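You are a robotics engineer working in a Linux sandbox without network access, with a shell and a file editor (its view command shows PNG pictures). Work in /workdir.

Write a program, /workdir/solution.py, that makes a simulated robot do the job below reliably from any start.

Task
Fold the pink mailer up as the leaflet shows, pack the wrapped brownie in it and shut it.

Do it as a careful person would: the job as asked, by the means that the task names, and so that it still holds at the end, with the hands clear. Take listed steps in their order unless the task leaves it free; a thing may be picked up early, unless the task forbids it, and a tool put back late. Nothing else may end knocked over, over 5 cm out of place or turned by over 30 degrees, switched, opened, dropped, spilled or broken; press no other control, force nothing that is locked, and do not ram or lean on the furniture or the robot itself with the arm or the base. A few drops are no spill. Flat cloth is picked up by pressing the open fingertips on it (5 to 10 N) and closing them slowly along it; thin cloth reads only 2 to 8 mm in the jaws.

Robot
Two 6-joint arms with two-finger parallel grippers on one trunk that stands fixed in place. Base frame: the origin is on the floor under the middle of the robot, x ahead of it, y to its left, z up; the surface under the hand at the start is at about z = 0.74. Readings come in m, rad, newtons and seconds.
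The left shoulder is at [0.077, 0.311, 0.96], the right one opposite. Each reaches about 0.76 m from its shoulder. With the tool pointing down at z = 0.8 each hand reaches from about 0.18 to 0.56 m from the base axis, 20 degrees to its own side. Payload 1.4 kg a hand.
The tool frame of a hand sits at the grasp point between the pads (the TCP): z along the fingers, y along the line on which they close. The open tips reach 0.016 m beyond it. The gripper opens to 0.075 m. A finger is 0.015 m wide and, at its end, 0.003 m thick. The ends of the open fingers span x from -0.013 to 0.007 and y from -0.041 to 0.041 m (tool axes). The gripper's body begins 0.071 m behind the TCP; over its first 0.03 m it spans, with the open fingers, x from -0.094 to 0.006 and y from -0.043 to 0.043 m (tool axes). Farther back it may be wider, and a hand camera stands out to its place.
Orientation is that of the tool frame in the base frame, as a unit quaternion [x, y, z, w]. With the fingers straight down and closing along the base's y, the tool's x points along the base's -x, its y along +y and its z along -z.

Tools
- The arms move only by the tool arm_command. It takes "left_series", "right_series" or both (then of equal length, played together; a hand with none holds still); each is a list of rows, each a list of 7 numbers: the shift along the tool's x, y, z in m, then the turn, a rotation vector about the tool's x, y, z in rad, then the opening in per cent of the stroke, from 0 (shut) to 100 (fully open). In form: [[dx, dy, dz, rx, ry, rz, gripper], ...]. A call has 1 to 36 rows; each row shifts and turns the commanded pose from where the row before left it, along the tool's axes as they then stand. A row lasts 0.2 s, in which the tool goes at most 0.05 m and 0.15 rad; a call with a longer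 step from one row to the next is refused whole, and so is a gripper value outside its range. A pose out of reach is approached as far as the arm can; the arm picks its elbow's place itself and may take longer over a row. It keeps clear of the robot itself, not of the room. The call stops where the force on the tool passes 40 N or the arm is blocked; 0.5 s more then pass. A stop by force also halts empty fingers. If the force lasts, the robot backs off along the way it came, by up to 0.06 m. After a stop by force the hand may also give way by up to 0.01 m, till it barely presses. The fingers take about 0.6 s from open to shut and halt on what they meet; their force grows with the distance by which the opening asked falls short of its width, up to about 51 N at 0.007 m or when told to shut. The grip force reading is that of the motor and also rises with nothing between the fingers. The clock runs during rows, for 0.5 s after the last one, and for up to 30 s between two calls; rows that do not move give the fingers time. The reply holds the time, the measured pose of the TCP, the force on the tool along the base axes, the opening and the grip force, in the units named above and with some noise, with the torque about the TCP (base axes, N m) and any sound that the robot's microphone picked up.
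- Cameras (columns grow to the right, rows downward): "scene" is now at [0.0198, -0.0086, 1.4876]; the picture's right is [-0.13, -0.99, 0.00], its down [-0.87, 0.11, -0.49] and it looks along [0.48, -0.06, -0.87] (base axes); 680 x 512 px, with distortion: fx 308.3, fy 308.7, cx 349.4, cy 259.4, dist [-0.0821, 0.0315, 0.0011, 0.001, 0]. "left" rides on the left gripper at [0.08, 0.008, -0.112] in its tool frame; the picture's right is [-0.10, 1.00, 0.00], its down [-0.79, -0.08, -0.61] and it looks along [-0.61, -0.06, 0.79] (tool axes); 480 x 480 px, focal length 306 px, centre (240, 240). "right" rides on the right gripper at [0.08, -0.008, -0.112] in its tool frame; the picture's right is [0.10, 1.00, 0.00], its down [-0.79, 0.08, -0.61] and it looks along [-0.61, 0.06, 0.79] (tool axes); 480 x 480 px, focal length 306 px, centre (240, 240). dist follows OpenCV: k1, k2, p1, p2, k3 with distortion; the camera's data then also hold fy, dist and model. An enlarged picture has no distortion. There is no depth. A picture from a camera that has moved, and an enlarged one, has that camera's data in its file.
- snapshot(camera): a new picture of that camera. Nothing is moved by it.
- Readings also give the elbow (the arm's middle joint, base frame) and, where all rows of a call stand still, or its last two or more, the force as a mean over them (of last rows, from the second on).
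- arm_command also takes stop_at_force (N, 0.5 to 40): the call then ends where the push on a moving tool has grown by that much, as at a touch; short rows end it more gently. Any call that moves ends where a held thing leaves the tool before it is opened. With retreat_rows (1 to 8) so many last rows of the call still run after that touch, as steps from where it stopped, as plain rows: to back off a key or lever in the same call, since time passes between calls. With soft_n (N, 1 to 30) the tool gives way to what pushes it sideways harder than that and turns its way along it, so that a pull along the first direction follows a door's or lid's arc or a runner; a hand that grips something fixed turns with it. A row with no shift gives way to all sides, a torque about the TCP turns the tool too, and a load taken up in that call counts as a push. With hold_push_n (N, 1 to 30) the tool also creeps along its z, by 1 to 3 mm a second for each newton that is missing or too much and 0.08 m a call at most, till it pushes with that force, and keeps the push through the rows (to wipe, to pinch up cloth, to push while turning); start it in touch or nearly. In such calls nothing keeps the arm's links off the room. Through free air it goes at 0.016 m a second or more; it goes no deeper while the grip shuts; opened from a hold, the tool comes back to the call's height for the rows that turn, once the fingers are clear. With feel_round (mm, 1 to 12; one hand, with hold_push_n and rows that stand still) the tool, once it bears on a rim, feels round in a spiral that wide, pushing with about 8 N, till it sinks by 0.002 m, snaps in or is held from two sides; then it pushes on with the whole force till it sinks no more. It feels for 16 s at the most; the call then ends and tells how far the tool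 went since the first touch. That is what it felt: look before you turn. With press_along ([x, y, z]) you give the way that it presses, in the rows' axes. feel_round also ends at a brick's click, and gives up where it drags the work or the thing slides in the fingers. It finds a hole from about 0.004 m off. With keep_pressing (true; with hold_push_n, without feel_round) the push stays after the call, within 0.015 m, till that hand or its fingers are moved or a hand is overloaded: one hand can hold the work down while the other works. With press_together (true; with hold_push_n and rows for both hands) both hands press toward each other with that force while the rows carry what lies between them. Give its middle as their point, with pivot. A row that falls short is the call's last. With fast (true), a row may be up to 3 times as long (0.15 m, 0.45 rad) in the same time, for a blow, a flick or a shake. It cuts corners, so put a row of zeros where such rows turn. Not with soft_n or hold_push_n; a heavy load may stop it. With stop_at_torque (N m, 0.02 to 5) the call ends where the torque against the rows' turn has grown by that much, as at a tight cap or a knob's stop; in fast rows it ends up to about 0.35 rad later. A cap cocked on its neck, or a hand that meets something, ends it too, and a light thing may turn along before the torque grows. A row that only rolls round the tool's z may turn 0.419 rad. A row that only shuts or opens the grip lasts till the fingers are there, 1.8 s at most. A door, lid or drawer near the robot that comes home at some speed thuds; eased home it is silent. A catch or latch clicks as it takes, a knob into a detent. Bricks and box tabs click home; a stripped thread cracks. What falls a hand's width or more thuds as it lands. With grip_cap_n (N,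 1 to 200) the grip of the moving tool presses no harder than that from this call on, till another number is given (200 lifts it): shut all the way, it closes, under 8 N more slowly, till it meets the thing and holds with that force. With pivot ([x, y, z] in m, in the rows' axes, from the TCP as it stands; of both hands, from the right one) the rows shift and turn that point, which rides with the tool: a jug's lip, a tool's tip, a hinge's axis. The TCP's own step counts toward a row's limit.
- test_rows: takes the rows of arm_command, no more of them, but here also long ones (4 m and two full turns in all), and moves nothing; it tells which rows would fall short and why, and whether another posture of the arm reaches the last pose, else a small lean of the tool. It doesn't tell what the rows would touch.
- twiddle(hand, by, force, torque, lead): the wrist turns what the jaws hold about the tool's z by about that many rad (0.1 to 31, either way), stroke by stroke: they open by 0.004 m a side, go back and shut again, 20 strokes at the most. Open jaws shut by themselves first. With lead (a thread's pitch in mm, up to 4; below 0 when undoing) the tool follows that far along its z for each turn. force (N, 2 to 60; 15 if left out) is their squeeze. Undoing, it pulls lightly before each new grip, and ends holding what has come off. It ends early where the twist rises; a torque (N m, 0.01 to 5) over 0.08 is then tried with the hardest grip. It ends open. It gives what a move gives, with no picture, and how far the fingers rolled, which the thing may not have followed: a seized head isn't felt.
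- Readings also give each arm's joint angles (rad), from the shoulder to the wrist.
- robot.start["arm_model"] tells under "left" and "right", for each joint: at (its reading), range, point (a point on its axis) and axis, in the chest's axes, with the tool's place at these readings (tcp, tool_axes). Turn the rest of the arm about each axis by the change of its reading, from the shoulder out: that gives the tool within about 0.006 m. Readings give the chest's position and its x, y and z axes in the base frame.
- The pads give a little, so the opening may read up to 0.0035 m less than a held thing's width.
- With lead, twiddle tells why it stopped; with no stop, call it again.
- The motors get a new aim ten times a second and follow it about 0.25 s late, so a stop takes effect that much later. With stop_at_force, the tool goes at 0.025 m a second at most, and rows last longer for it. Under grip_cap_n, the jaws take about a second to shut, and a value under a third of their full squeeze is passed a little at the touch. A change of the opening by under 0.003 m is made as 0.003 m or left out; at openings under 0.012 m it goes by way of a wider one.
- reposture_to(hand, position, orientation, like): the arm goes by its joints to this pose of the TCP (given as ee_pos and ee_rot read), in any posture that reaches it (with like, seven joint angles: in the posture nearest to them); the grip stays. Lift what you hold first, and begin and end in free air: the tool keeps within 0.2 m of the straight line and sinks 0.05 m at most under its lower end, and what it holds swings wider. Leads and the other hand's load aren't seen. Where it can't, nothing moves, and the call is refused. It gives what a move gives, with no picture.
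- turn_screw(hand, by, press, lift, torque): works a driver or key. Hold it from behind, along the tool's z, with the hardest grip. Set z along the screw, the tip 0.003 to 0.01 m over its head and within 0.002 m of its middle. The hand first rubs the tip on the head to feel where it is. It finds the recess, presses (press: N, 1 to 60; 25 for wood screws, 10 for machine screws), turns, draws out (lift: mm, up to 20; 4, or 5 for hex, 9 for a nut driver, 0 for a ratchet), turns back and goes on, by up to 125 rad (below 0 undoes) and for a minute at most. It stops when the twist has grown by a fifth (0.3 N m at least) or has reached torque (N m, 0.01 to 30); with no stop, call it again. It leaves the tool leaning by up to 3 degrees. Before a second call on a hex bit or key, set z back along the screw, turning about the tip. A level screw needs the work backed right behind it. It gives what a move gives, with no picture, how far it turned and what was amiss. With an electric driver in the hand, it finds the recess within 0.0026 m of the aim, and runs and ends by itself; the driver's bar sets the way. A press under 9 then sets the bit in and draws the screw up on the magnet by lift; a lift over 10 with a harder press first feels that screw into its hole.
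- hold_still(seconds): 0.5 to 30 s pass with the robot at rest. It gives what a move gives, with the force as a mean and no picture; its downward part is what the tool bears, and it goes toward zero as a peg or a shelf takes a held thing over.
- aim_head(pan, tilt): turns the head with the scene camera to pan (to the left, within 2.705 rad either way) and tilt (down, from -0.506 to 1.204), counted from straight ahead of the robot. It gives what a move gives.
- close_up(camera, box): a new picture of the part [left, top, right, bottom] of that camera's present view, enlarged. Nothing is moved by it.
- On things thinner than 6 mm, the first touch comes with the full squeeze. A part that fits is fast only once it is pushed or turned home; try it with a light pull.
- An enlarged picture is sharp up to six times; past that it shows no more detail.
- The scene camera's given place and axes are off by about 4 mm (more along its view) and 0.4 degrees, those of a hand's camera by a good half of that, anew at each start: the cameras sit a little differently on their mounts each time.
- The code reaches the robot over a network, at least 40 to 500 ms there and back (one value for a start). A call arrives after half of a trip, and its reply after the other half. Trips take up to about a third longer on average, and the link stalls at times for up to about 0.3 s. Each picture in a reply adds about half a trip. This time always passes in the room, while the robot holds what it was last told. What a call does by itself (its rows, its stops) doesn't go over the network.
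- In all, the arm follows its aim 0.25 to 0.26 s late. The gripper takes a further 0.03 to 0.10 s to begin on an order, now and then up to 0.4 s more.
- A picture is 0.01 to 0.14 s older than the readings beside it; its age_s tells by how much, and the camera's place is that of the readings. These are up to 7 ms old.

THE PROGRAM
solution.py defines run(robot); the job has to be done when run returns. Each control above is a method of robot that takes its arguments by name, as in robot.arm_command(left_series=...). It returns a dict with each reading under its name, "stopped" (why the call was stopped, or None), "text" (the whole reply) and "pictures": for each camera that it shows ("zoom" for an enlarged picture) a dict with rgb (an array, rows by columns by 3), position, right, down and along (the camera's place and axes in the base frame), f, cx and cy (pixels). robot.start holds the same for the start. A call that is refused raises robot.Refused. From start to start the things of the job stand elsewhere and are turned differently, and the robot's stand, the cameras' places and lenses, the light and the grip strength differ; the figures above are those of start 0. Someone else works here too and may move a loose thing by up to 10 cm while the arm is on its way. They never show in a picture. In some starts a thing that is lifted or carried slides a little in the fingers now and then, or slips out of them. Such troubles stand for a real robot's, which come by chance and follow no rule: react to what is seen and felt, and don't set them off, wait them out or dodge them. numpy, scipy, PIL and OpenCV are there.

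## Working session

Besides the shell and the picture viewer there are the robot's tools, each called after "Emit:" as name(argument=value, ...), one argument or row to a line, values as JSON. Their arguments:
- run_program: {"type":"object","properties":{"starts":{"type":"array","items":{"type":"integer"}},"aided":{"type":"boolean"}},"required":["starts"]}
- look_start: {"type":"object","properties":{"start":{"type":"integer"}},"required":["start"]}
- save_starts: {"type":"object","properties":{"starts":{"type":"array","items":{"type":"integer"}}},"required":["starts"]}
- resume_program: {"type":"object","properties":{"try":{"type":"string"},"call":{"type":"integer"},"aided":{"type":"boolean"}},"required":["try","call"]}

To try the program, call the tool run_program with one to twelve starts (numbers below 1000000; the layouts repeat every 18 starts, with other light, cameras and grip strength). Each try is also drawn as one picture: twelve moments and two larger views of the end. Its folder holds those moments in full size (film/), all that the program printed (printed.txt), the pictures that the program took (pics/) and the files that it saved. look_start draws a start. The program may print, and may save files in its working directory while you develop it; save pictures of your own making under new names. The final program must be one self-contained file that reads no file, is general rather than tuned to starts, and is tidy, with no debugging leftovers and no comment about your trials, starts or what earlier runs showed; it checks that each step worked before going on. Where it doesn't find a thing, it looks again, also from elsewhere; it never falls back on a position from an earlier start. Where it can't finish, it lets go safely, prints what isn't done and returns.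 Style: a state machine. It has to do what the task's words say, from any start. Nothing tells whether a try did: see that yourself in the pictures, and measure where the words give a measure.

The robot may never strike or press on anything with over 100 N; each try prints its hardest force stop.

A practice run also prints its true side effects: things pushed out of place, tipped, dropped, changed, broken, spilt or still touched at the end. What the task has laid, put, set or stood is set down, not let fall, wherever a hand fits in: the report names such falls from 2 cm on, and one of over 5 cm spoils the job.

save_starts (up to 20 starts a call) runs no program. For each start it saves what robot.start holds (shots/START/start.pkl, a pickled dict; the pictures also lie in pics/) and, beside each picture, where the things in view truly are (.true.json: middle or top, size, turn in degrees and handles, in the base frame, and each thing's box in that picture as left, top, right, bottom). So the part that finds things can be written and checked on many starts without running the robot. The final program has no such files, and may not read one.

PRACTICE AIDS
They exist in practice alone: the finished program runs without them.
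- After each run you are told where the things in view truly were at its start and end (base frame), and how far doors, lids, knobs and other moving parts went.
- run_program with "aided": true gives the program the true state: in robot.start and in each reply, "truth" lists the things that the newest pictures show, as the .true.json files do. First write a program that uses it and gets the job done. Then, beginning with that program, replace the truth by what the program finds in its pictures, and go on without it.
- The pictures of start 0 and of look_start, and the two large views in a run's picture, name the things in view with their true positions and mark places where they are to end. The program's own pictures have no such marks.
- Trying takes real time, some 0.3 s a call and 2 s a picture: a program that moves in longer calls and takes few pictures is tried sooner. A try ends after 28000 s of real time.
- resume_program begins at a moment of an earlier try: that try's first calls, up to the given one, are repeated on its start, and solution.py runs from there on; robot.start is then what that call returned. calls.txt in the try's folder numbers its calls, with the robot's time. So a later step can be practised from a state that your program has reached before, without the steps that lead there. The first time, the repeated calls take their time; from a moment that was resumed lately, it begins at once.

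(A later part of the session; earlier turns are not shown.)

```bash
cd /workdir; cat src/d_mailer.py; cat dev/lg.sh dev/mk.sh; cat dev/hook.py
```

```text
# -------------------------------------------------------------- the mailer
# Its frame: origin on the table under the middle of the floor, x to the right, y to the lid.

CARD = 0.003


def _panels():
    """name: (parent, point on the crease, axis that folds it up, outline), all in mm on the flat blank."""
    def whole(half):
        return half + [(-u, v) for u, v in half[::-1]]

    def flip(outline, su, sv):
        return [(su * u, sv * v) for u, v in outline][::su * sv]

    panels = {
        "floor": (None, (0, 0), X, whole([(85.2, -56.5), (88.3, -56.5), (88.3, 56.5), (85.2, 56.5)])),
        "front": ("floor", (0, -56.5), -X, whole([(3.7, -104.6), (7.4, -107.1), (10.4, -114.5), (85.2, -114.5), (85.2, -56.5)])),
        "back": ("floor", (0, 56.5), X, whole([(85.2, 56.5), (85.2, 114.5), (77.2, 114.5)])),
        "lid": ("back", (0, 114.5), X, whole([(77.2, 114.5), (77.2, 116.5), (77.2, 217.3), (77.2, 223.8), (72.2, 223.8)])),
        "tuck": ("lid", (0, 223.8), X, whole([(72.2, 223.8), (72.2, 256), (70.7, 263.6), (66.4, 270.1), (60, 274.5), (52, 276)])),
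    }
    ear = [(85.2, 59.6), (134, 59.6), (137.4, 63.2), (137.4, 96.4), (112.6, 110.4), (85.2, 112.5)]
    wing = [(77.2, 116.5), (84.6, 117.6), (92, 121.2), (98.6, 126.8), (112.6, 143), (126, 163.5), (126, 200.4), (77.2, 217.3)]
    outer = [(88.3, -56.5), (93, -57.8), (146.3, -57.8), (146.3, -53.6), (146.3, 53.6), (146.3, 57.8), (93, 57.8), (88.3, 56.5)]
    top = [(146.3, -53.6), (153, -53.4), (153, 53.4), (146.3, 53.6)]
    inner = [(153, -53.4), (209, -51.2), (209, -40), (212, -39), (212, -20), (209, -19),
             (209, 19), (212, 20), (212, 39), (209, 40), (209, 51.2), (153, 53.4)]
    for side, s in (("right", 1), ("left", -1)):
        panels[side + " front ear"] = ("front", (85.2 * s, 0), -Y * s, flip(ear, s, -1))
        panels[side + " back ear"] = ("back", (85.2 * s, 0), -Y * s, flip(ear, s, 1))
        panels[side + " wing"] = ("lid", (77 * s, 0), -Y * s, flip(wing, s, 1))
        panels[side + " outer"] = ("floor", (88.3 * s, 0), -Y * s, flip(outer, s, 1))
        panels[side + " top"] = (side + " outer", (146.3 * s, 0), -Y * s, flip(top, s, 1))
        panels[side + " inner"] = (side + " top", (153 * s, 0), -Y * s, flip(inner, s, 1))
    return panels


PANELS = _panels()
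NAMES = list(PANELS)
SLOTS = [[(a, c), (a, d), (b, d), (b, c)] for a, b in ((79.4, 83.8), (-83.8, -79.4)) for c, d in ((17.8, 41.6), (-41.6, -17.8))]


def fold(angles):
    """Each panel's move from the flat blank, in the mailer's frame, for {name: degrees}."""
    moves = {None: np.eye(4)}
    for name, (parent, (u, v), axis, _) in PANELS.items():
        moves[name] = moves[parent] @ turn_about(np.array([u * MM, v * MM, CARD / 2]), axis * angles.get(name, 0) * DEG)
    return moves


def panels_at(place, angles):
    """The moves of all panels as one array, for a mailer whose frame is at place."""
    moves = fold(angles)
    return place @ np.array([moves[name] for name in NAMES])


def outlines(place, angles):
    return [apply(T, np.c_[PANELS[name][3], np.full(len(PANELS[name][3]), 1.5)] * MM)
            for name, T in zip(NAMES, panels_at(place, angles))]


def _shapes():
    """A map of each panel at 0.25 mm (0 none, 1 near a crease, 2 near a cut), and points along its rim."""
    def draw(outline, holes, corner, size):
        mask = np.zeros(size[::-1], np.uint8)
        for corners, value in [(outline, 1)] + [(hole, 0) for hole in holes]:
            cv2.fillPoly(mask, [np.int32((np.array(corners) - corner) * 64)], value, shift=4)
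        return mask

    maps, rim = [], []
    for k, (name, (*_, outline)) in enumerate(PANELS.items()):
        holes = SLOTS if name == "floor" else []
        corner = np.min(outline, 0) - 2
        size = np.int32((np.max(outline, 0) + 2 - corner) * 4)
        joined = [n for n in NAMES if PANELS[n][0] == name or PANELS[name][0] == n]
        others = sum(draw(PANELS[n][3], [], corner, size) for n in joined)
        own = draw(outline, holes, corner, size)
        to_cut = cv2.distanceTransform(np.uint8(own + others > 0), cv2.DIST_L2, 3)
        to_rim = cv2.distanceTransform(own, cv2.DIST_L2, 3)
        maps.append((corner * MM, own * np.uint8(1 + (to_cut <= to_rim + 2))))
        for corners in map(np.array, [outline] + holes):
            for a, b in zip(corners, np.roll(corners, -1, 0)):
                count = int(np.linalg.norm(b - a) / 4)
                rim += [[k, *(a + t * (b - a)) * MM, w, *unit(b - a), 0]
                        for t in (np.arange(count) + 0.5) / max(count, 1) for w in (0, CARD)]
    rim = np.array(rim)
    return maps, rim[:, 0].astype(int), rim[:, 1:4], rim[:, 4:]


MAPS, RIM_PANEL, RIM, RIM_WAY = _shapes()


def cast(panels, rays, which=range(len(NAMES)), behind=None):
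    """Depth and colour (1 face, 0.25 cut edge, 0 none) that rays meet, for panels given in the camera's axes."""
    depth, colour = (np.full(len(rays), 9.0), np.zeros(len(rays))) if behind is None else map(np.copy, behind)
    for k in which:
        (corner, cells), T = MAPS[k], inv(panels[k]).astype(np.float32)
        eye, d = T[:3, 3], T[:3, :3] @ rays.T
        for n, w in enumerate(np.linspace(0, CARD, 3)[::-1 if eye[2] > 0 else 1]):
            t = np.float32(w - eye[2]) / (d[2] + 1e-9)
            col, row = (eye[:2, None] + t * d[:2] - corner[:, None]) * 4000 + 0.5
            near = np.nonzero((t > 0) & (t < depth) & (col >= 0) & (row >= 0) & (col < cells.shape[1]) & (row < cells.shape[0]))[0]
            kind = cells[row[near].astype(int), col[near].astype(int)]
            hit, kind = near[kind > 0], kind[kind > 0]
            depth[hit], colour[hit] = t[hit], np.where((kind == 2) & (n > 0), 0.25, 1)
    return depth, colour


def fit_edges(picture, layout, x, spread, reach, skip=()):
    """Fit x so that the card's edges fall on the picture's; layout(x) gives the panels in the camera's axes.

    Returns x, the count of edge points that were met, and the count of those in view.
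    """
    start, x, prior = np.array(x, float), np.array(x, float), np.asarray(spread, float) ** -2.0

    def project(panels, k, points):
        return picture.pixels(np.einsum("nij,nj->ni", panels[k, :3, :3], points) + panels[k, :3, 3])

    for far in reach:
        panels = layout(x)
        at = project(panels, RIM_PANEL, RIM)
        along = project(panels, RIM_PANEL, RIM + 1e-4 * RIM_WAY) - at
        across = along[:, ::-1] * [1, -1] / (np.linalg.norm(along, axis=1)[:, None] + 1e-12)
        fall = cast(panels, picture.rays(at - 1.2 * across))[1] - cast(panels, picture.rays(at + 1.2 * across))[1]
        inside = ((at > 4) & (at < np.array(picture.card.shape[::-1]) - 5)).all(1)
        use = np.nonzero((np.abs(fall) > 0.5) & inside & ~np.isin(RIM_PANEL, skip))[0]
        if len(use) < 20:
            return x, 0, len(use)
        at, out = at[use], across[use] * np.sign(fall[use])[:, None]
        t = np.arange(-far - 2, far + 2.1, 0.5)
        line = (at[:, None] + t[:, None] * out[:, None]).astype(np.float32)
        profile = cv2.remap(picture.card if far > 5 else picture.rosy, line, None, cv2.INTER_LINEAR, borderMode=cv2.BORDER_REPLICATE)
        if far <= 5:
            profile /= profile.max(1, keepdims=True).clip(10)
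        free = cv2.remap(picture.free, line, None, cv2.INTER_NEAREST)[:, 2:-2]
        drop = (profile[:, :-4] - profile[:, 4:]) * free
        k = np.clip((drop * np.exp(-0.5 * (t[2:-2] / far) ** 2)).argmax(1), 1, drop.shape[1] - 2)
        a, b, c = (drop[np.arange(len(use)), k + j] for j in (-1, 0, 1))
        offset = t[k + 2] + 0.5 * np.clip(0.5 * (a - c) / np.minimum(a - 2 * b + c, -1e-6), -1, 1)
        in_view = free[:, free.shape[1] // 2] > 0
        seen = in_view & (b > 0.16)
        J = np.stack([((project(layout(x + e), RIM_PANEL[use], RIM[use]) - at) * out).sum(1) / 1e-5 for e in 1e-5 * np.eye(len(x))], 1)
        step = np.zeros(len(x))
        for n in range(8):
            w = seen / (1 + ((offset - J @ step) * (1 + 0.5 * n) / (far + 3)) ** 2) ** 2 / far
            step = np.linalg.solve((J.T * w) @ J + np.diag(prior), (J.T * w) @ offset + prior * (start - x))
        x += step
    return x, int((seen & (np.abs(offset - J @ step) < 1.6)).sum()), int(in_view.sum())


def carried(name):
    """Numbers of a panel and of all that hang on it."""
    return [NAMES.index(name)] + [k for n in NAMES if PANELS[n][0] == name for k in carried(n)]


class Mailer:
    """Where the mailer lies (x, y, turn) and how far each crease is folded (degrees)."""

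    def __init__(self, x, angles=None):
        self.x = np.array(x, float)
        self.angles = {**dict.fromkeys(NAMES[1:], 0.0), **(angles or {})}
        self.met, self.wrong = 0, 1                   # shares of its edges that a picture bore out, and of its area that it did not

    @property
    def frame(self):
        return on_table(self.x)

    @property
    def corners(self):
        return np.concatenate(outlines(self.frame, self.angles))

    def __getitem__(self, name):
        return self.angles[name]

    def search(self, picture, turns):
        """Find it anywhere on the table, at one of these turns."""
        plan = Plan(picture, (0.42, 0.05), 0.75, 0.005)
        card, best = plan.show(picture.card), (-1, None)
        for turn in turns:
            inside = plan.paint(outlines(on_table([*self.x[:2], turn]), self.angles))
            value, shift = plan.match(card, inside, cv2.dilate(inside, np.ones((9, 9))))
            if value > best[0]:
                best = value, np.r_[self.x[:2] + shift, turn]
        self.x = best[1]

    def fit(self, picture, unknown, reach):
        """Fit it to an enlarged picture; the creases named in unknown may stand at any angle."""
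        camera = inv(picture.pose)
        rows, cols = np.nonzero(picture.free[::3, ::3])
        rays, card = picture.rays(np.c_[cols, rows] * 3.0), picture.card[rows * 3, cols * 3]

        def refine(names, reach, skip=()):
            def layout(x):
                return panels_at(camera @ on_table(x), {**self.angles, **dict(zip(names, x[3:]))})

            x, met, in_view = fit_edges(picture, layout, np.r_[self.x, [self[n] for n in names]],
                                        [0.02, 0.02, 0.1] + [3] * len(names), reach, skip)
            self.x, self.met = x[:3], met / max(in_view, 60)
            self.angles.update(zip(names, x[3:]))

        unsure = [k for name in unknown for k in carried(name)]
        refine([], reach, unsure)
        for name in unknown:
            moving = carried(name)
            still = cast(panels_at(camera @ self.frame, self.angles), rays, set(range(len(NAMES))) - set(moving))
            tries = np.arange(-20 if "ear" in name else 0, 121, 2.5 if len(moving) < 4 else 1.5)
            wrong = [((cast(panels_at(camera @ self.frame, {**self.angles, name: t}), rays, moving, still)[1] - card) ** 2).sum()
                     for t in tries]
            self.angles[name] = float(tries[np.argmin(wrong + 0.2 * np.abs(tries - self[name]))])
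        refine([n for n in self.angles if n in unknown or abs(self[n]) > 0.5 or n == "lid"], (8, 5, 3, 3))
        colour = cast(panels_at(camera @ self.frame, self.angles), rays)[1]
        self.wrong = (np.abs(colour - card) > 0.8).sum() / max((colour == 1).sum(), 1)

    def locate_camera(self, picture, shift, turn, reach):
        """The pose from which a picture of the flat blank was truly taken, or None."""
        def camera(x):
            return pose(picture.pose[:3, 3] + x[:3], rot(x[3:]) @ picture.pose[:3, :3])

        panels = panels_at(self.frame, self.angles)
        x, met, in_view = fit_edges(picture, lambda x: inv(camera(x)) @ panels, np.zeros(6), [shift] * 3 + [turn] * 3, reach)
        return camera(x) if met > max(60, 0.7 * in_view) else None


# --------------------------------------------------- the brownie, the table

BROWNIE = np.array([0.105, 0.052, 0.028])
BAND = 0.042


def block(place, length, width, height):
    """Corners of a block that stands at place."""
    return apply(place, list(itertools.product((-length / 2, length / 2), (-width / 2, width / 2), (0, height))))


def match_brownie(picture, middle, half, scale, turns):
    """Score and place (x, y, turn) of the best match, near middle, for two dark brown ends about a pale band."""
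    length, width, height = BROWNIE
    plan = Plan(picture, middle, half, scale, TABLE_Z + height)
    image, best = plan.show(np.clip(picture.level, -0.7, 0.6) - 0.3 * picture.brown), (-1, None)
    for turn in turns:
        place = on_table([*middle[:2], turn])
        body = plan.paint([block(place, *BROWNIE)])
        top, band = (plan.paint([block(place @ pose(Z * height), n, width, 0)]) for n in (length, BAND))
        mask = cv2.dilate(body, np.ones((2 * int(0.008 / scale) + 1,) * 2)) - body * (1 - top)
        value, shift = plan.match(image, 1.5 * band - top, mask)
        if value > best[0]:
            best = value, np.r_[middle[:2] + shift, turn]
    return best


class Table:
    """How far each spot of the table is from its edges and from the other things on it."""

    def __init__(self, picture, own):
        """own: the shapes of the job's things, which do not count."""
        self.plan = Plan(picture, (0.45, 0), 0.6, 0.003)
        level = self.plan.show(picture.level)
        detail = cv2.GaussianBlur(level, (0, 0), 0.8) - cv2.GaussianBlur(level, (0, 0), 2)      # soft shadows have none
        own = cv2.dilate(self.plan.paint(own), np.ones((7, 7))) > 0
        edges = cv2.morphologyEx(np.uint8(np.abs(detail) > 0.018), cv2.MORPH_CLOSE, np.ones((3, 3))) * ~own
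        _, labels, stats, _ = cv2.connectedComponentsWithStats(edges)
        _, labels = cv2.connectedComponents(np.uint8((edges == 0) | (stats[labels, 4] < 150)), connectivity=4)
        self.clear = labels == np.bincount(labels[own]).argmax()

    def room(self, without=()):
        """A function that tells how near points come to anything, these further shapes included."""
        clear = self.clear & (self.plan.paint(without) == 0)
        distance = cv2.distanceTransform(np.uint8(clear), cv2.DIST_L2, 5) * self.plan.scale

        def nearest(points):
            cols, rows = np.clip((points[:, :2] - self.plan.corner) / self.plan.scale + 0.5, 0, self.plan.size - 1).astype(int).T
            return distance[rows, cols].min()
        return nearest


class Eyes:
    """The scene camera, and what it has shown of the mailer, the brownie and the table."""

    def __init__(self, robot):
        self.robot = robot
        self.fix = np.eye(4)                          # from the camera's given pose to its true one
        self.mailer = Mailer((0.4, 0, 0))
        self.pan = self.view = self.zoom = self.brownie = self.table = None

    def picture(self, reply, name):
        picture = Picture(reply["pictures"][name])
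        picture.pose = self.fix @ picture.pose
        return picture

    def face(self, pan=0.0):
        """Take a plain picture with the head turned so."""
        if pan != self.pan:
            self.robot.aim_head(pan=pan, tilt=1.12)
        self.pan, self.view = pan, self.picture(self.robot.snapshot(camera="scene"), "scene")

    def close_up(self, points, margin):
        """An enlarged picture of these points, with so many of the plain picture's pixels around them."""
        at, size = self.view.project(points), np.array(self.view.card.shape[::-1])
        half = size * min(0.5, ((np.ptp(at, axis=0) / 2 + margin) / size).max())
        middle = np.clip((at.min(0) + at.max(0)) / 2, half, size - half)
        return self.picture(self.robot.close_up(camera="scene", box=np.r_[middle - half, middle + half].tolist()), "zoom")

    def fit_mailer(self, guess, unknown):
        self.zoom, fits = self.close_up(guess.corners, 14), []
        for reach in ((6,), (24, 16, 10)):
            fits.append(Mailer(guess.x, guess.angles))
            fits[-1].fit(self.zoom, unknown, reach)
            if fits[-1].met > 0.72:
                break
        return max(fits, key=lambda fit: fit.met)

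    def find_mailer(self):
        """Look for the flat blank all over the table; tells whether it was found."""
        self.mailer.search(self.view, np.arange(-180, 180, 4) * DEG)
        self.mailer = self.fit_mailer(self.mailer, [])
        return self.mailer.met > 0.5

    def measure(self, *guesses):
        """See where the mailer is, and how the creases of the best of these guesses stand; returns how far it has moved."""
        before, guesses = self.mailer, guesses or [{}]
        fits = [self.fit_mailer(Mailer(before.x, {**before.angles, **guess}), list(guess)) for guess in guesses]
        if max(fit.met for fit in fits) < 0.5:
            self.face()
            for guess in guesses:
                moved = Mailer(before.x, {**before.angles, **guess})
                moved.search(self.view, before.x[2] + np.arange(-40, 41, 4) * DEG)
                fits.append(self.fit_mailer(moved, list(guess)))
        found = max(fits, key=lambda fit: fit.met - fit.wrong)
        require(found.met > 0.4, "the mailer cannot be made out")
        self.mailer = found
        return np.linalg.norm((found.x - before.x) * [1, 1, 0.1])

    def brownie_near(self, x, half=0.1):
        """Look closely for the brownie near x; tells whether it is there."""
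        picture = self.close_up(block(on_table(x), *[2 * half] * 2, 0), 0)
        _, x = match_brownie(picture, x, half, 0.002, np.arange(0, 180, 6) * DEG)
        score, x = match_brownie(picture, x, 0.09, 0.001, x[2] + np.arange(-4.5, 5, 1.5) * DEG)
        if score > 0.6:
            self.brownie = x
        return score > 0.6

    def find_brownie(self):
        """Look for it all over the table; tells whether it was found."""
        for _ in range(4):
            _, x = match_brownie(self.view, np.array([0.45, -0.05]), 0.5, 0.004, np.arange(0, 180, 10) * DEG)
            if self.brownie_near(x):
                return True
            cv2.circle(self.view.level, np.int32(self.view.project(np.r_[x[:2], TABLE_Z])).tolist(), 25, 0, -1)
        return False

    def true_up(self):
        """Correct the camera's distance and tilt by the flat blank, whose size is known."""
        true = self.mailer.locate_camera(self.zoom, 0.005, 0.005, (5, 3, 3))
        if true is not None:
            self.fix = true @ inv(self.zoom.pose) @ self.fix

    def map_table(self):
        self.face()
        self.table = Table(self.view, outlines(self.mailer.frame, self.mailer.angles) + [block(on_table(self.brownie), *BROWNIE)])
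#!/bin/bash
# lg.sh run [from-call] [to-call]
awk -v a=${2:-0} -v b=${3:-99999} '{n=($1==">>")?$2:($1=="==")?$4:$1} n+0>0{c=n+0} c>=a&&c<=b&&!/calibrate:/' /workdir/runs/$1*/log.txt | sed -E 's/^([0-9]+) [^ ]*\/([a-z_]+:[0-9]+) /\1 \2 /' | cut -c1-${W:-200}
#!/bin/bash
# mk.sh 'python settings'  -> dev build ; mk.sh final -> plain build
cd /workdir
if [ "$1" = final ]; then cat src/[a-f]_*.py > solution.py; else (cat src/[a-f]_*.py dev/hook.py; echo "$1") > solution.py; fi
python3 -m py_compile solution.py


# ---- dev hooks
import pickle,glob,os,time,sys,traceback
np.set_printoptions(precision=1,suppress=True,linewidth=220)
SHORT={'pink mailer':'box','wrapped brownie':'brownie'}
KNOWN={'t','chest position','chest axes','head pan, tilt'}
ab=lambda n:''.join(w[0] for w in n.split()).upper() if ' ' in n else n
LOGF=open('log.txt','a')
def log(*a):print(*a,file=LOGF,flush=True)
class Spy:
    def __init__(s,robot): s.r=robot;s.start=robot.start;s.Refused=robot.Refused;s.n=0;s.truth={};s.said={};s.t=robot.start.get('t',0);s.eat(robot.start)
    def eat(s,r):
        for t in r.get('truth',[]):
            n=t['name'];n=SHORT.get(n,n.replace('pink mailer ','').replace(' wall','').replace('lid wing','wing').replace(' flap',''));s.truth[n]=dict(t,n=s.n)
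        s.t=r.get('t',s.t);s.last=r
    def __getattr__(s,k):
        f=getattr(s.r,k)
        def g(**kw):
            s.n+=1;r=f(**kw);s.eat(r)
            snd=[l[:230] for l in r['text'].split('\n') if l.split(':')[0] not in KNOWN and not l.startswith(('left_','right_','right joints','left joints'))] if k=='arm_command' else []
            if snd:log('   >>',s.n,snd)
            return r
        return g
    def ang(s):
        o=''
        for k in('box','brownie'):
            b=s.truth.get(k)
            if b:
                v=np.r_[np.array(b['centre'])*1000,b['yaw'],b['tilt']]
                if np.abs(v-s.said.get(k,0)).max()>1.5:s.said[k]=v;o+='%s(%.0f,%.0f,%.0f,%.0f,%.0f) '%(k,*v)
        return o+' '.join('%s=%.0f%s'%(ab(n),s.truth[n]['now'],'' if s.truth[n]['n']==s.n else '?') for n in NAMES if n in s.truth and 'now' in s.truth[n] and abs(s.truth[n]['now']-s.said.get(n,0))>=2 and not s.said.update({n:s.truth[n]['now']}))
JOB=[None]
def where():
    return '/'.join('%s:%d'%(f.name,f.lineno) for f in traceback.extract_stack()[:-2] if f.name not in('run','advance','go','glide','place','move','<module>','g','w','<lambda>') and 'solution' in f.filename)[-44:]
def _wrap(cls,name,after):
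    f=getattr(cls,name)
    def w(s,*a,**k):
        try:r=f(s,*a,**k)
        except Trouble:after(s,None,*a,**k);raise
        after(s,r,*a,**k);return r
    setattr(cls,name,w)
def _hands(H,arms):
    J=JOB[0];B=inv(J.mailer.frame);f=lambda v:'(%.0f,%.0f,%.0f)'%tuple(v*1000)
    log(H.robot.n,where(),*['%s%s m%s g%.0f%s'%(a.name[0].upper(),f(apply(B,a.tip[:3,3])),f(B[:3,:3]@(a.tip[:3,3]-a.goal[:3,3])),a.gap,':%.0f'%a.squeeze if a.gap>1.2 and a.squeeze>2 else '')+(' F%.1f/%.0f'%(np.linalg.norm(a.push),np.linalg.norm(H.reply[a.name+'_force'])) if a.push.any() else '')+(' short%s way%s'%(np.round((a.planned-a.q)*a.way*1000).astype(int),a.way.astype(int)) if JOINTLOG and hasattr(a,'planned') else '') for a in arms],H.robot.ang())
_wrap(Hands,'move',lambda H,r,paths:_hands(H,paths))
_wrap(Hands,'grip',lambda H,r,arm,*a:_hands(H,[arm]))
def _fit(E,m,guess,unknown):
    if m is None:return
    T=E.robot.truth;b=T.get('box');p=E.zoom
    e='' if not b else 'err%s '%((m.x-[*b['centre'][:2],b['yaw']*DEG])*[1000,1000,1/DEG])
    log(E.robot.n,'SEE',where()[-30:],m.x*[1000,1000,1/DEG],e+'met%.2f wr%.2f'%(m.met,m.wrong),' '.join('%s%.0f'%(ab(n),m[n])+('/%.0f'%T[n]['now'] if n in T else '') for n in NAMES[1:] if n in unknown or n in T and T[n]['n']==E.robot.n and abs(T[n]['now']-m[n])>6))
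    im=p.rgb[...,::-1].copy()
    for o in outlines(m.frame,m.angles):cv2.polylines(im,[np.int32(p.project(o)*16)],True,(0,255,0),1,cv2.LINE_AA,4)
    cv2.putText(im,'%d %s'%(E.robot.n,JOB[0].state.__name__),(5,25),0,.8,(0,255,255),2);cv2.imwrite('s%04d.jpg'%E.robot.n,im)
_wrap(Eyes,'fit_mailer',_fit)
def _br(E,r,*a):
    b=E.robot.truth.get('brownie');log(E.robot.n,'BROWNIE',r,r and E.brownie*[1000,1000,1/DEG],b and (b['centre'],b['yaw'],b['tilt']))
_wrap(Eyes,'brownie_near',_br)
_wrap(Bench,'calibrate',lambda J,r,arms,views:log('CAL',r,[(a.known,(inv(a.tip_from_camera)@inv(a.mount)@pose(TIP))[:3,3]*-1000,a.terms[:3]*1000,a.terms[6:12]*1000) for a in arms]))
def plain(o):return {k:v for k,v in o.__dict__.items() if k not in('robot','chain','hands','eyes','left','right','both','state','reply','zoom')}
def pack_(o):
    if isinstance(o,(Picture,Mailer,Table,Plan,Chain)):return ('@',type(o).__name__,{k:pack_(v) for k,v in o.__dict__.items() if not(isinstance(o,Picture) and k in('rgb','red','blue','rosy','brown','level','free')) and k!='source'})
    return {k:pack_(v) for k,v in o.items()} if isinstance(o,dict) else o
def unpack_(o):
    if isinstance(o,tuple) and len(o)==3 and isinstance(o[0],str) and o[0]=='@':x=object.__new__(globals()[o[1]]);x.__dict__.update(unpack_(o[2]));return x
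    return {k:unpack_(v) for k,v in o.items()} if isinstance(o,dict) else o
def save(J):
    spy=J.robot;r=J.hands.reply
    d=dict(n=spy.n,t=spy.t,truth=spy.truth,state=J.state.__name__,job=plain(J),eyes=plain(J.eyes),hands=plain(J.hands),arms=[dict(plain(a),chain=a.chain) for a in J.hands.both],q=r['right_joint angles']+r['left_joint angles'])
    d['arms']=[pack_(a) for a in d['arms']]
    pickle.dump(pack_(d),open('/workdir/state/%s_%d_%.1f_%d.pkl'%(d['state'],spy.n,spy.t,time.time()*1e6%1e12),'wb'))
def restore(robot):
    st=robot.start;best=None
    for f in sorted(glob.glob('/workdir/state/*.pkl'),key=os.path.getmtime):
        if abs(float(f.split('_')[-2])-st['t'])>40:continue
        d=pickle.load(open(f,'rb'));e=np.abs(np.array(d['q'])-(st['right_joint angles']+st['left_joint angles'])).max()+.002*abs(d['t']-st['t'])+100*np.abs(np.array(d['arms'][0]['chain'][2]['at'])-START_AT(st,d)).max()
        if best is None or e<=best[0]:best=(e,f,d)
    e,f,d=best;log('restored',f,'%.4f'%e);spy=Spy(robot);spy.n=d['n'];spy.truth={**d['truth']};spy.eat(st)
    def new(cls,x):o=object.__new__(cls);o.__dict__.update(unpack_(x));o.robot=spy;return o
    J=new(Job,d['job']);J.eyes=new(Eyes,d['eyes']);H=J.hands=new(Hands,d['hands']);H.both=H.left,H.right=J.left,J.right=tuple(new(Arm,a) for a in d['arms'])
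    J.__dict__.setdefault('failed',None);J.eyes.__dict__.setdefault('pan',0)
    H.take(dict(st,text=''));J.state=getattr(J,FORCE or d['state']);return J
START_AT=lambda st,d:np.array(d['arms'][0]['chain'][2]['at'])
JOINTLOG=0;FORCE=None;STOP=None;MAXSET=2
def run(robot):
    J=JOB[0]=restore(robot) if robot.start['t']>1 else Job(Spy(robot));s0=J.setbacks;path=[]
    try:
        while J.state and J.state.__name__!=STOP:
            if path:save(J)
            path.append('%s@%d'%(J.state.__name__[:9],J.robot.n));log('==',J.state.__name__,'call',J.robot.n,'t',J.robot.t);k=J.setbacks;J.advance()
            if J.setbacks>k:log('!! SETBACK',J.robot.n)
            if J.setbacks-s0>=MAXSET:save(J);path.append('%s@%d'%(J.state.__name__[:9],J.robot.n));break
        else:
            if J.state:save(J)
    except BaseException:log(traceback.format_exc());print(traceback.format_exc()[-600:])
    print(*path,J.robot.n)
```

```bash
cd /workdir; ls runs | tail -8; grep -h HOVER runs/075_*/log.txt; W=170 dev/lg.sh 075_start2 222 275
```

```text
071_start2
072_start2
073_start2
074_start2
075_start1
075_start2
075_start4
075_start6
HOVER 0.7647036910057068 [ 0. -2.  0.]
HOVER 0.8314497470855713 [2. 2. 0.]
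HOVER 0.723737359046936 [ 0. -2.  0.]
HOVER 0.7729645371437073 [2. 0. 4.]
HOVER 0.7693187594413757 [ 2. -4.  0.]
HOVER 0.6728875041007996 [ 4. -2.  4.]
HOVER 0.6726381182670593 [4. 0. 4.]
222 fold_ear:1124 R(104,34,37) m(1,-0,2) g0 RBE=86
223 leave:945 R(175,39,65) m(2,5,-0) g0 
224 SEE 1101/fold_ear:1126/measure:809 [392.4  -4.2 -86.9] err[-1.6 -3.2 -0.9] met0.88 wr0.13 back62/62 RFE91/91 RBE87/86
== hold_ears call 224 t 645.8
225 hold_ears:1496 R(82,12,99) m(-4,-2,1) g38 
226 hold_ears:1497 R(87,35,41) m(1,-4,-2) g38 
227 hold_ears:1498 R(84,39,43) m(-1,-1,0) g3:8 RBE=89
228 hold_ears:1500 R(83,16,27) m(-2,-4,-0) g3:6 F1.6/7 back=92
229 hold_ears:1501 R(83,18,28) m(-1,1,1) g3:6 
230 hold_ears:1503 R(84,18,28) m(0,2,1) g19 back=81 RBE=86
231 SEE hold_ears:1504/measure:809 [392.6  -4.5 -87.2] err[-1.4 -3.5 -0.2] met0.76 wr0.20 front90/90 back81/81
232 hold_ears:1505 R(83,12,26) m(-2,1,1) g19 
233 hold_ears:1505 R(83,11,26) m(-2,1,1) g19 
234 hold_ears:1505 R(83,12,26) m(-2,1,1) g19 
235 hold_ears:1505 R(83,12,26) m(-2,2,1) g19 
236 hold_ears:1506 R(84,11,25) m(-1,1,0) g3:8 RBE=89
237 bear_on:1230 R(82,9,22) m(-3,2,4) g3:9 F2.7/9 back=84
238 bear_on:1239 R(82,9,22) m(-4,1,3) g3:9 F3.6/9 
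239 bear_on:1239 R(82,9,21) m(-3,1,3) g3:9 F4.4/10 
240 bear_on:1239 R(82,8,20) m(-4,0,1) g3:9 F5.3/10 
241 bear_on:1239 R(82,7,19) m(-3,-0,0) g3:9 F6.1/10 back=86
242 grip:339 R(82,7,19) m(-3,-1,0) g2:52 F6.1/11 
243 hold_ears:1508 R(82,7,19) m(-3,-1,0) g2:52 F6.1/11 
244 hold_ears:1509 R(82,8,20) m(0,1,1) g2:52 F4.0/9 
245 hold_ears:1510 L(-43,-57,31) m(1,1,1) g2:52 
246 hold_ears:1511 L(-42,-57,31) m(1,1,1) g16 
247 SEE hold_ears:1512/measure:809 [393.   -4.1 -87.4] err[-2.  -4.1 -0.4] met0.67 wr0.19 front90/90 back87/87
248 let_go:949 L(-42,-57,31) m(0,0,0) g16 
249 let_go:950 L(-42,-57,31) m(-1,1,0) g30 
250 let_go:951 L(-93,-55,104) m(2,2,2) g30 
251 hold_ears:1520 L(-189,-40,102) m(1,-0,2) g30 
252 SEE hold_ears:1521/measure:809 [392.9  -4.2 -87.4] err[-2.1 -4.2 -0.4] met0.79 wr0.14 front90/90 back87/87 LW13/13
== fold_left_side call 252 t 711.9
253 fold_left_side:1529 L(-115,96,127) m(-1,8,7) g0 F2.0/9 box(408,-2,741,-92,0) front=54 back=81 RFE=87 LW=-2
254 fold_left_side:1531 L(-192,-3,88) m(-2,-3,-2) g0 box(403,-4,742,-89,0) back=76 RFE=91 RBE=86
255 get_under_side:1132 L(-238,-18,35) m(-3,7,-5) g0 
256 get_under_side:1133 L(-227,-37,4) m(1,-2,-0) g0 
257 get_under_side:1135 R(86,3,19) m(1,-4,-3) g0 box(395,2,746,-81,5) front=49 RFE=81
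258 get_under_side:1136 L(-196,-19,2) m(-11,6,-2) g0 box(401,-9,745,-84,4) 
259 get_under_side:1137 R(96,-6,8) m(13,-13,-11) g0 F5.0/9 box(394,-15,741,-86,0) front=55 RFE=92 LO=3
260 SEE et_under_side:1138/measure:809 [390.9 -17.8 -85.9] err[-3.1 -2.8  0.1] met0.84 wr0.12 front56/55 back74/76 LO5/3
!! SETBACK 260
== recover call 260 t 737.2
261 let_go:949 L(-205,-10,2) m(-0,1,0) g0 
262 grip:339 L(-205,-10,2) m(-0,1,-0) g0 
263 let_go:950 L(-205,-10,2) m(-0,1,-0) g0 
264 let_go:951 L(-270,-24,47) m(-2,8,1) g0 LO=0
265 park:961 L(-351,-91,191) m(4,5,1) g0 
266 let_go:949 R(82,-5,8) m(0,0,0) g0 
267 grip:339 R(82,-5,8) m(0,0,0) g0 
268 let_go:950 R(81,-5,8) m(-0,0,1) g0 
269 let_go:951 R(73,-54,72) m(-5,1,2) g0 box(323,-4,779,-73,17) front=41 RFE=77
270 park:961 R(300,-138,189) m(-3,5,-1) g0 box(229,-237,906,-66,57) front=35 back=70 RFE=65
271 SEE recover:1695/measure:809 [377.2 -17.5 -81.2] err[141.2 221.5  -8.2] met0.03 wr1.49 front75/35 back119/70 RFE92/72 LW40/-2
272 SEE recover:1695/measure:809 [396.7 -23.8 -87.2] err[149.7 218.2  -8.2] met0.02 wr1.59 front74/35 back120/69 RFE93/79 LW42/-2
274 SEE recover:1695/measure:815 [ 343.3 -310.7  -78.6] err[ 95.3 -68.7   0.4] met0.26 wr0.26 front100/35 back0/69 RFE94/79 LFE97/90 LW0/-2
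275 SEE recover:1695/measure:815 [ 336.5 -285.2  -79.1] err[ 87.5 -42.2  -0.1] met0.19 wr0.28 front104/35 back4/69 RFE94/79 LW0/-2
!! SETBACK 275
== recover call 275 t 763.5
```

```bash
cd /workdir; W=150 dev/lg.sh 075_start4 209 268; W=150 dev/lg.sh 075_start6 383 422
```

```text
209 SEE 1101/fold_ear:1126/measure:809 [394.7  -5.3 -86.9] err[-0.3 -9.3  0.1] met0.85 wr0.14 back64/64 RFE93/92 RBE87/86
== hold_ears call 209 t 606.4
210 hold_ears:1496 R(84,11,94) m(-1,0,-2) g38 
211 hold_ears:1497 R(86,33,40) m(1,-5,-2) g38 
212 hold_ears:1498 R(84,36,42) m(-1,-2,-1) g3:6 RBE=90
213 hold_ears:1500 R(85,22,31) m(-0,1,4) g3:5 F1.6/7 back=85
214 hold_ears:1501 R(85,22,31) m(-0,0,0) g3:5 
215 hold_ears:1503 R(84,22,33) m(-1,0,1) g19 RBE=86
216 SEE hold_ears:1504/measure:809 [394.5  -5.  -87.2] err[-0.5 -8.  -0.2] met0.78 wr0.19 front89/90 back83/83
217 hold_ears:1505 R(83,9,24) m(-2,-0,1) g19 
218 hold_ears:1505 R(83,9,24) m(-2,-0,1) g19 
219 hold_ears:1505 R(83,9,24) m(-2,0,1) g19 
220 hold_ears:1505 R(84,9,23) m(-1,0,1) g19 
221 hold_ears:1506 R(84,9,23) m(-1,-1,0) g3:17 RBE=91
222 bear_on:1230 R(84,9,22) m(-2,2,4) g3:17 F2.7/10 
223 bear_on:1239 R(84,9,22) m(-1,1,4) g3:17 F3.6/9 
224 bear_on:1239 R(84,9,22) m(-1,1,3) g3:17 F4.4/12 
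225 bear_on:1239 R(84,8,22) m(-1,1,3) g3:17 F5.3/10 
226 bear_on:1239 R(84,8,22) m(-1,1,3) g3:17 F6.1/12 
227 bear_on:1239 R(84,8,22) m(-1,0,3) g3:17 F7.0/13 
228 bear_on:1239 R(84,8,21) m(-1,0,3) g3:17 F7.9/13 
229 bear_on:1239 R(85,7,21) m(-0,-0,2) g3:17 F8.7/14 
230 bear_on:1239 R(85,6,20) m(0,-1,2) g3:18 F9.6/14 
231 grip:339 R(85,6,20) m(0,-1,1) g2:51 F9.6/15 
232 hold_ears:1508 R(86,6,20) m(0,-1,1) g2:52 F9.6/14 
233 hold_ears:1509 R(85,9,22) m(-1,2,1) g2:51 F4.0/4 
234 hold_ears:1510 L(-39,-56,32) m(1,1,1) g2:51 
235 hold_ears:1511 L(-38,-57,32) m(1,0,1) g16 
236 SEE hold_ears:1512/measure:809 [394.7  -4.9 -87.3] err[-0.3 -7.9 -0.3] met0.77 wr0.18 front90/90 back84/84
237 hold_ears:1515 L(-38,-58,32) m(1,-0,0) g2:51 
238 hold_ears:1516 L(-40,-58,30) m(0,-1,-2) g2:51 F6.0/10 
239 hold_ears:1503 R(91,0,18) m(5,-6,-2) g19 F4.0/3 RBE=86
240 SEE hold_ears:1504/measure:809 [393.7  -5.  -87.3] err[-1.3 -9.   0.7] met0.76 wr0.22 front90/90 back84/83
241 hold_ears:1505 R(84,6,24) m(-2,0,1) g19 
242 hold_ears:1505 R(83,7,25) m(-2,1,3) g19 
243 hold_ears:1505 R(84,6,24) m(-2,0,1) g19 
244 hold_ears:1505 R(84,6,24) m(-1,-0,1) g19 
245 hold_ears:1506 R(85,7,24) m(-0,1,1) g3:10 back=83 RBE=90
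246 bear_on:1230 R(84,6,23) m(-2,2,4) g3:7 F2.7/9 
247 bear_on:1239 R(84,6,23) m(-2,2,4) g3:6 F3.6/9 
248 bear_on:1239 R(84,6,22) m(-1,1,3) g3:7 F4.4/10 
249 bear_on:1239 R(84,5,21) m(-1,1,2) g3:8 F5.3/11 
250 bear_on:1239 R(85,4,20) m(-1,-0,1) g3:8 F6.1/9 back=86
251 grip:339 R(85,4,19) m(-0,-1,0) g2:51 F6.1/11 
252 hold_ears:1508 R(85,4,19) m(-0,-1,0) g2:51 F6.1/12 
253 hold_ears:1509 R(85,5,19) m(-0,1,1) g2:52 F4.0/11 
254 hold_ears:1510 L(-39,-56,31) m(1,0,1) g2:51 
255 hold_ears:1511 L(-39,-56,31) m(1,0,1) g16 
256 SEE hold_ears:1512/measure:809 [394.3  -4.6 -87.4] err[-0.7 -8.6  0.6] met0.77 wr0.19 front90/90 back87/86
257 let_go:949 L(-38,-56,31) m(0,1,0) g16 
258 let_go:950 L(-38,-56,31) m(0,1,0) g30 
259 let_go:951 L(-91,-52,106) m(3,4,3) g30 
260 hold_ears:1520 L(-189,-40,102) m(1,0,2) g30 
261 SEE hold_ears:1521/measure:809 [394.7  -4.7 -87.3] err[-0.3 -8.7 -0.3] met0.91 wr0.13 front90/90 back87/86 LW21/21
== fold_left_side call 261 t 710.8
262 fold_left_side:1529 L(-114,91,123) m(-0,3,3) g0 F2.0/10 box(399,5,742,-90,0) lid=-7 LW=-23
263 fold_left_side:1531 L(-190,-2,89) m(-0,-2,-1) g0 LW=-3
264 get_under_side:1132 L(-237,-22,38) m(-2,3,-2) g0 lid=-2
265 get_under_side:1133 L(-228,-39,4) m(0,-4,-0) g0 
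266 get_under_side:1135 R(88,2,22) m(1,-1,0) g2:51 box(394,1,752,-89,5) RO=4
267 get_under_side:1136 L(-184,-27,6) m(1,-2,2) g0 
268 get_under_side:1137 R(86,4,19) m(1,1,1) g2:50 F5.0/11 box(396,2,741,-88,0) RO=1 LO=9 LT=5 LI=4
383 SEE 1101/fold_ear:1126/measure:809 [402.3  -3.6 -84.5] err[5.3 3.4 0.5] met0.86 wr0.10 back61/61 RFE90/89 RBE89/88
== hold_ears call 383 t 943.1
384 hold_ears:1496 R(86,17,97) m(1,1,-0) g38 
385 hold_ears:1497 R(85,37,41) m(0,-4,-2) g38 
386 hold_ears:1498 R(86,40,42) m(1,-0,-1) g3:7 
387 hold_ears:1500 R(87,23,31) m(2,3,3) g3:7 F1.6/8 back=84
388 hold_ears:1501 R(87,24,31) m(0,1,0) g3:7 
389 hold_ears:1503 R(86,24,31) m(-1,1,0) g19 back=80
390 SEE hold_ears:1504/measure:809 [402.6  -4.5 -84.5] err[5.6 2.5 0.5] met0.76 wr0.15 front90/89 back79/80
391 hold_ears:1505 R(83,14,27) m(-2,3,1) g19 box(397,-8,743,-85,1) 
392 hold_ears:1505 R(84,13,26) m(-1,2,-0) g19 
393 hold_ears:1505 R(86,12,26) m(0,1,-0) g19 
394 hold_ears:1505 R(86,12,26) m(1,1,-0) g19 
395 hold_ears:1506 R(87,12,25) m(1,1,-0) g3:10 
396 bear_on:1230 R(85,9,22) m(-0,2,3) g3:10 F2.7/10 box(397,-5,743,-85,1) back=82
397 bear_on:1239 R(85,9,22) m(-0,2,3) g3:10 F3.6/11 
398 bear_on:1239 R(85,9,22) m(-0,2,3) g3:10 F4.4/12 
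399 bear_on:1239 R(85,9,21) m(-0,1,3) g3:10 F5.3/14 
400 bear_on:1239 R(86,4,11) m(1,-4,-7) g3:6 F6.1/9 front=90 back=92
401 grip:339 R(86,3,11) m(1,-4,-7) g2:60 F6.1/10 
402 hold_ears:1508 R(86,3,11) m(1,-4,-7) g2:61 F6.1/10 
403 hold_ears:1509 R(86,5,12) m(0,1,0) g2:60 F4.0/10 
404 hold_ears:1510 L(-44,-58,30) m(1,1,1) g2:60 
405 hold_ears:1511 L(-43,-56,32) m(3,3,3) g16 
406 SEE hold_ears:1512/measure:809 [402.   -2.4 -84.7] err[5.  2.6 0.3] met0.67 wr0.18 front90/90 back93/92
407 let_go:949 L(-37,-52,36) m(3,3,3) g16 
408 let_go:950 L(-37,-52,36) m(4,3,4) g30 
409 let_go:951 L(-87,-48,110) m(7,8,6) g30 
410 hold_ears:1520 L(-190,-37,101) m(0,3,1) g30 
411 SEE hold_ears:1521/measure:809 [402.7  -2.5 -85.1] err[ 5.7  2.5 -0.1] met0.81 wr0.10 front90/90 back92/92 LW46/45
== fold_left_side call 411 t 1007.4
412 fold_left_side:1529 L(-111,99,128) m(3,11,8) g0 F2.0/9 
413 fold_left_side:1531 L(-189,1,91) m(1,1,1) g0 
414 get_under_side:1132 L(-237,-21,36) m(-2,4,-4) g0 
415 get_under_side:1133 L(-228,-34,2) m(-0,1,-2) g0 
416 get_under_side:1135 R(90,4,13) m(1,1,-1) g2:60 box(396,-9,752,-85,6) RO=5
417 get_under_side:1136 L(-185,-24,4) m(0,1,0) g0 
418 get_under_side:1137 R(89,7,12) m(1,3,0) g2:60 F5.0/11 box(398,-8,742,-85,0) RO=1 LO=7 LT=6 LI=5
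419 SEE et_under_side:1138/measure:809 [403.4  -5.  -84.3] err[5.4 3.  0.7] met0.70 wr0.15 front91/90 back92/92 LO10/7
421 roll_side:1168 L(-92,17,54) m(-29,22,3) g60 F2.2/22 box(412,-30,741,-89,0) RFE=92 RBE=92 LFE=98 LBE=98 LW=88 LO=91 LI=-3
422 roll_side:1170 L(-126,18,42) m(-51,23,20) g36 F4.1/19 LFE=90 LBE=93 LW=81 LO=39 LT=86 LI=10
!! SETBACK 422
```

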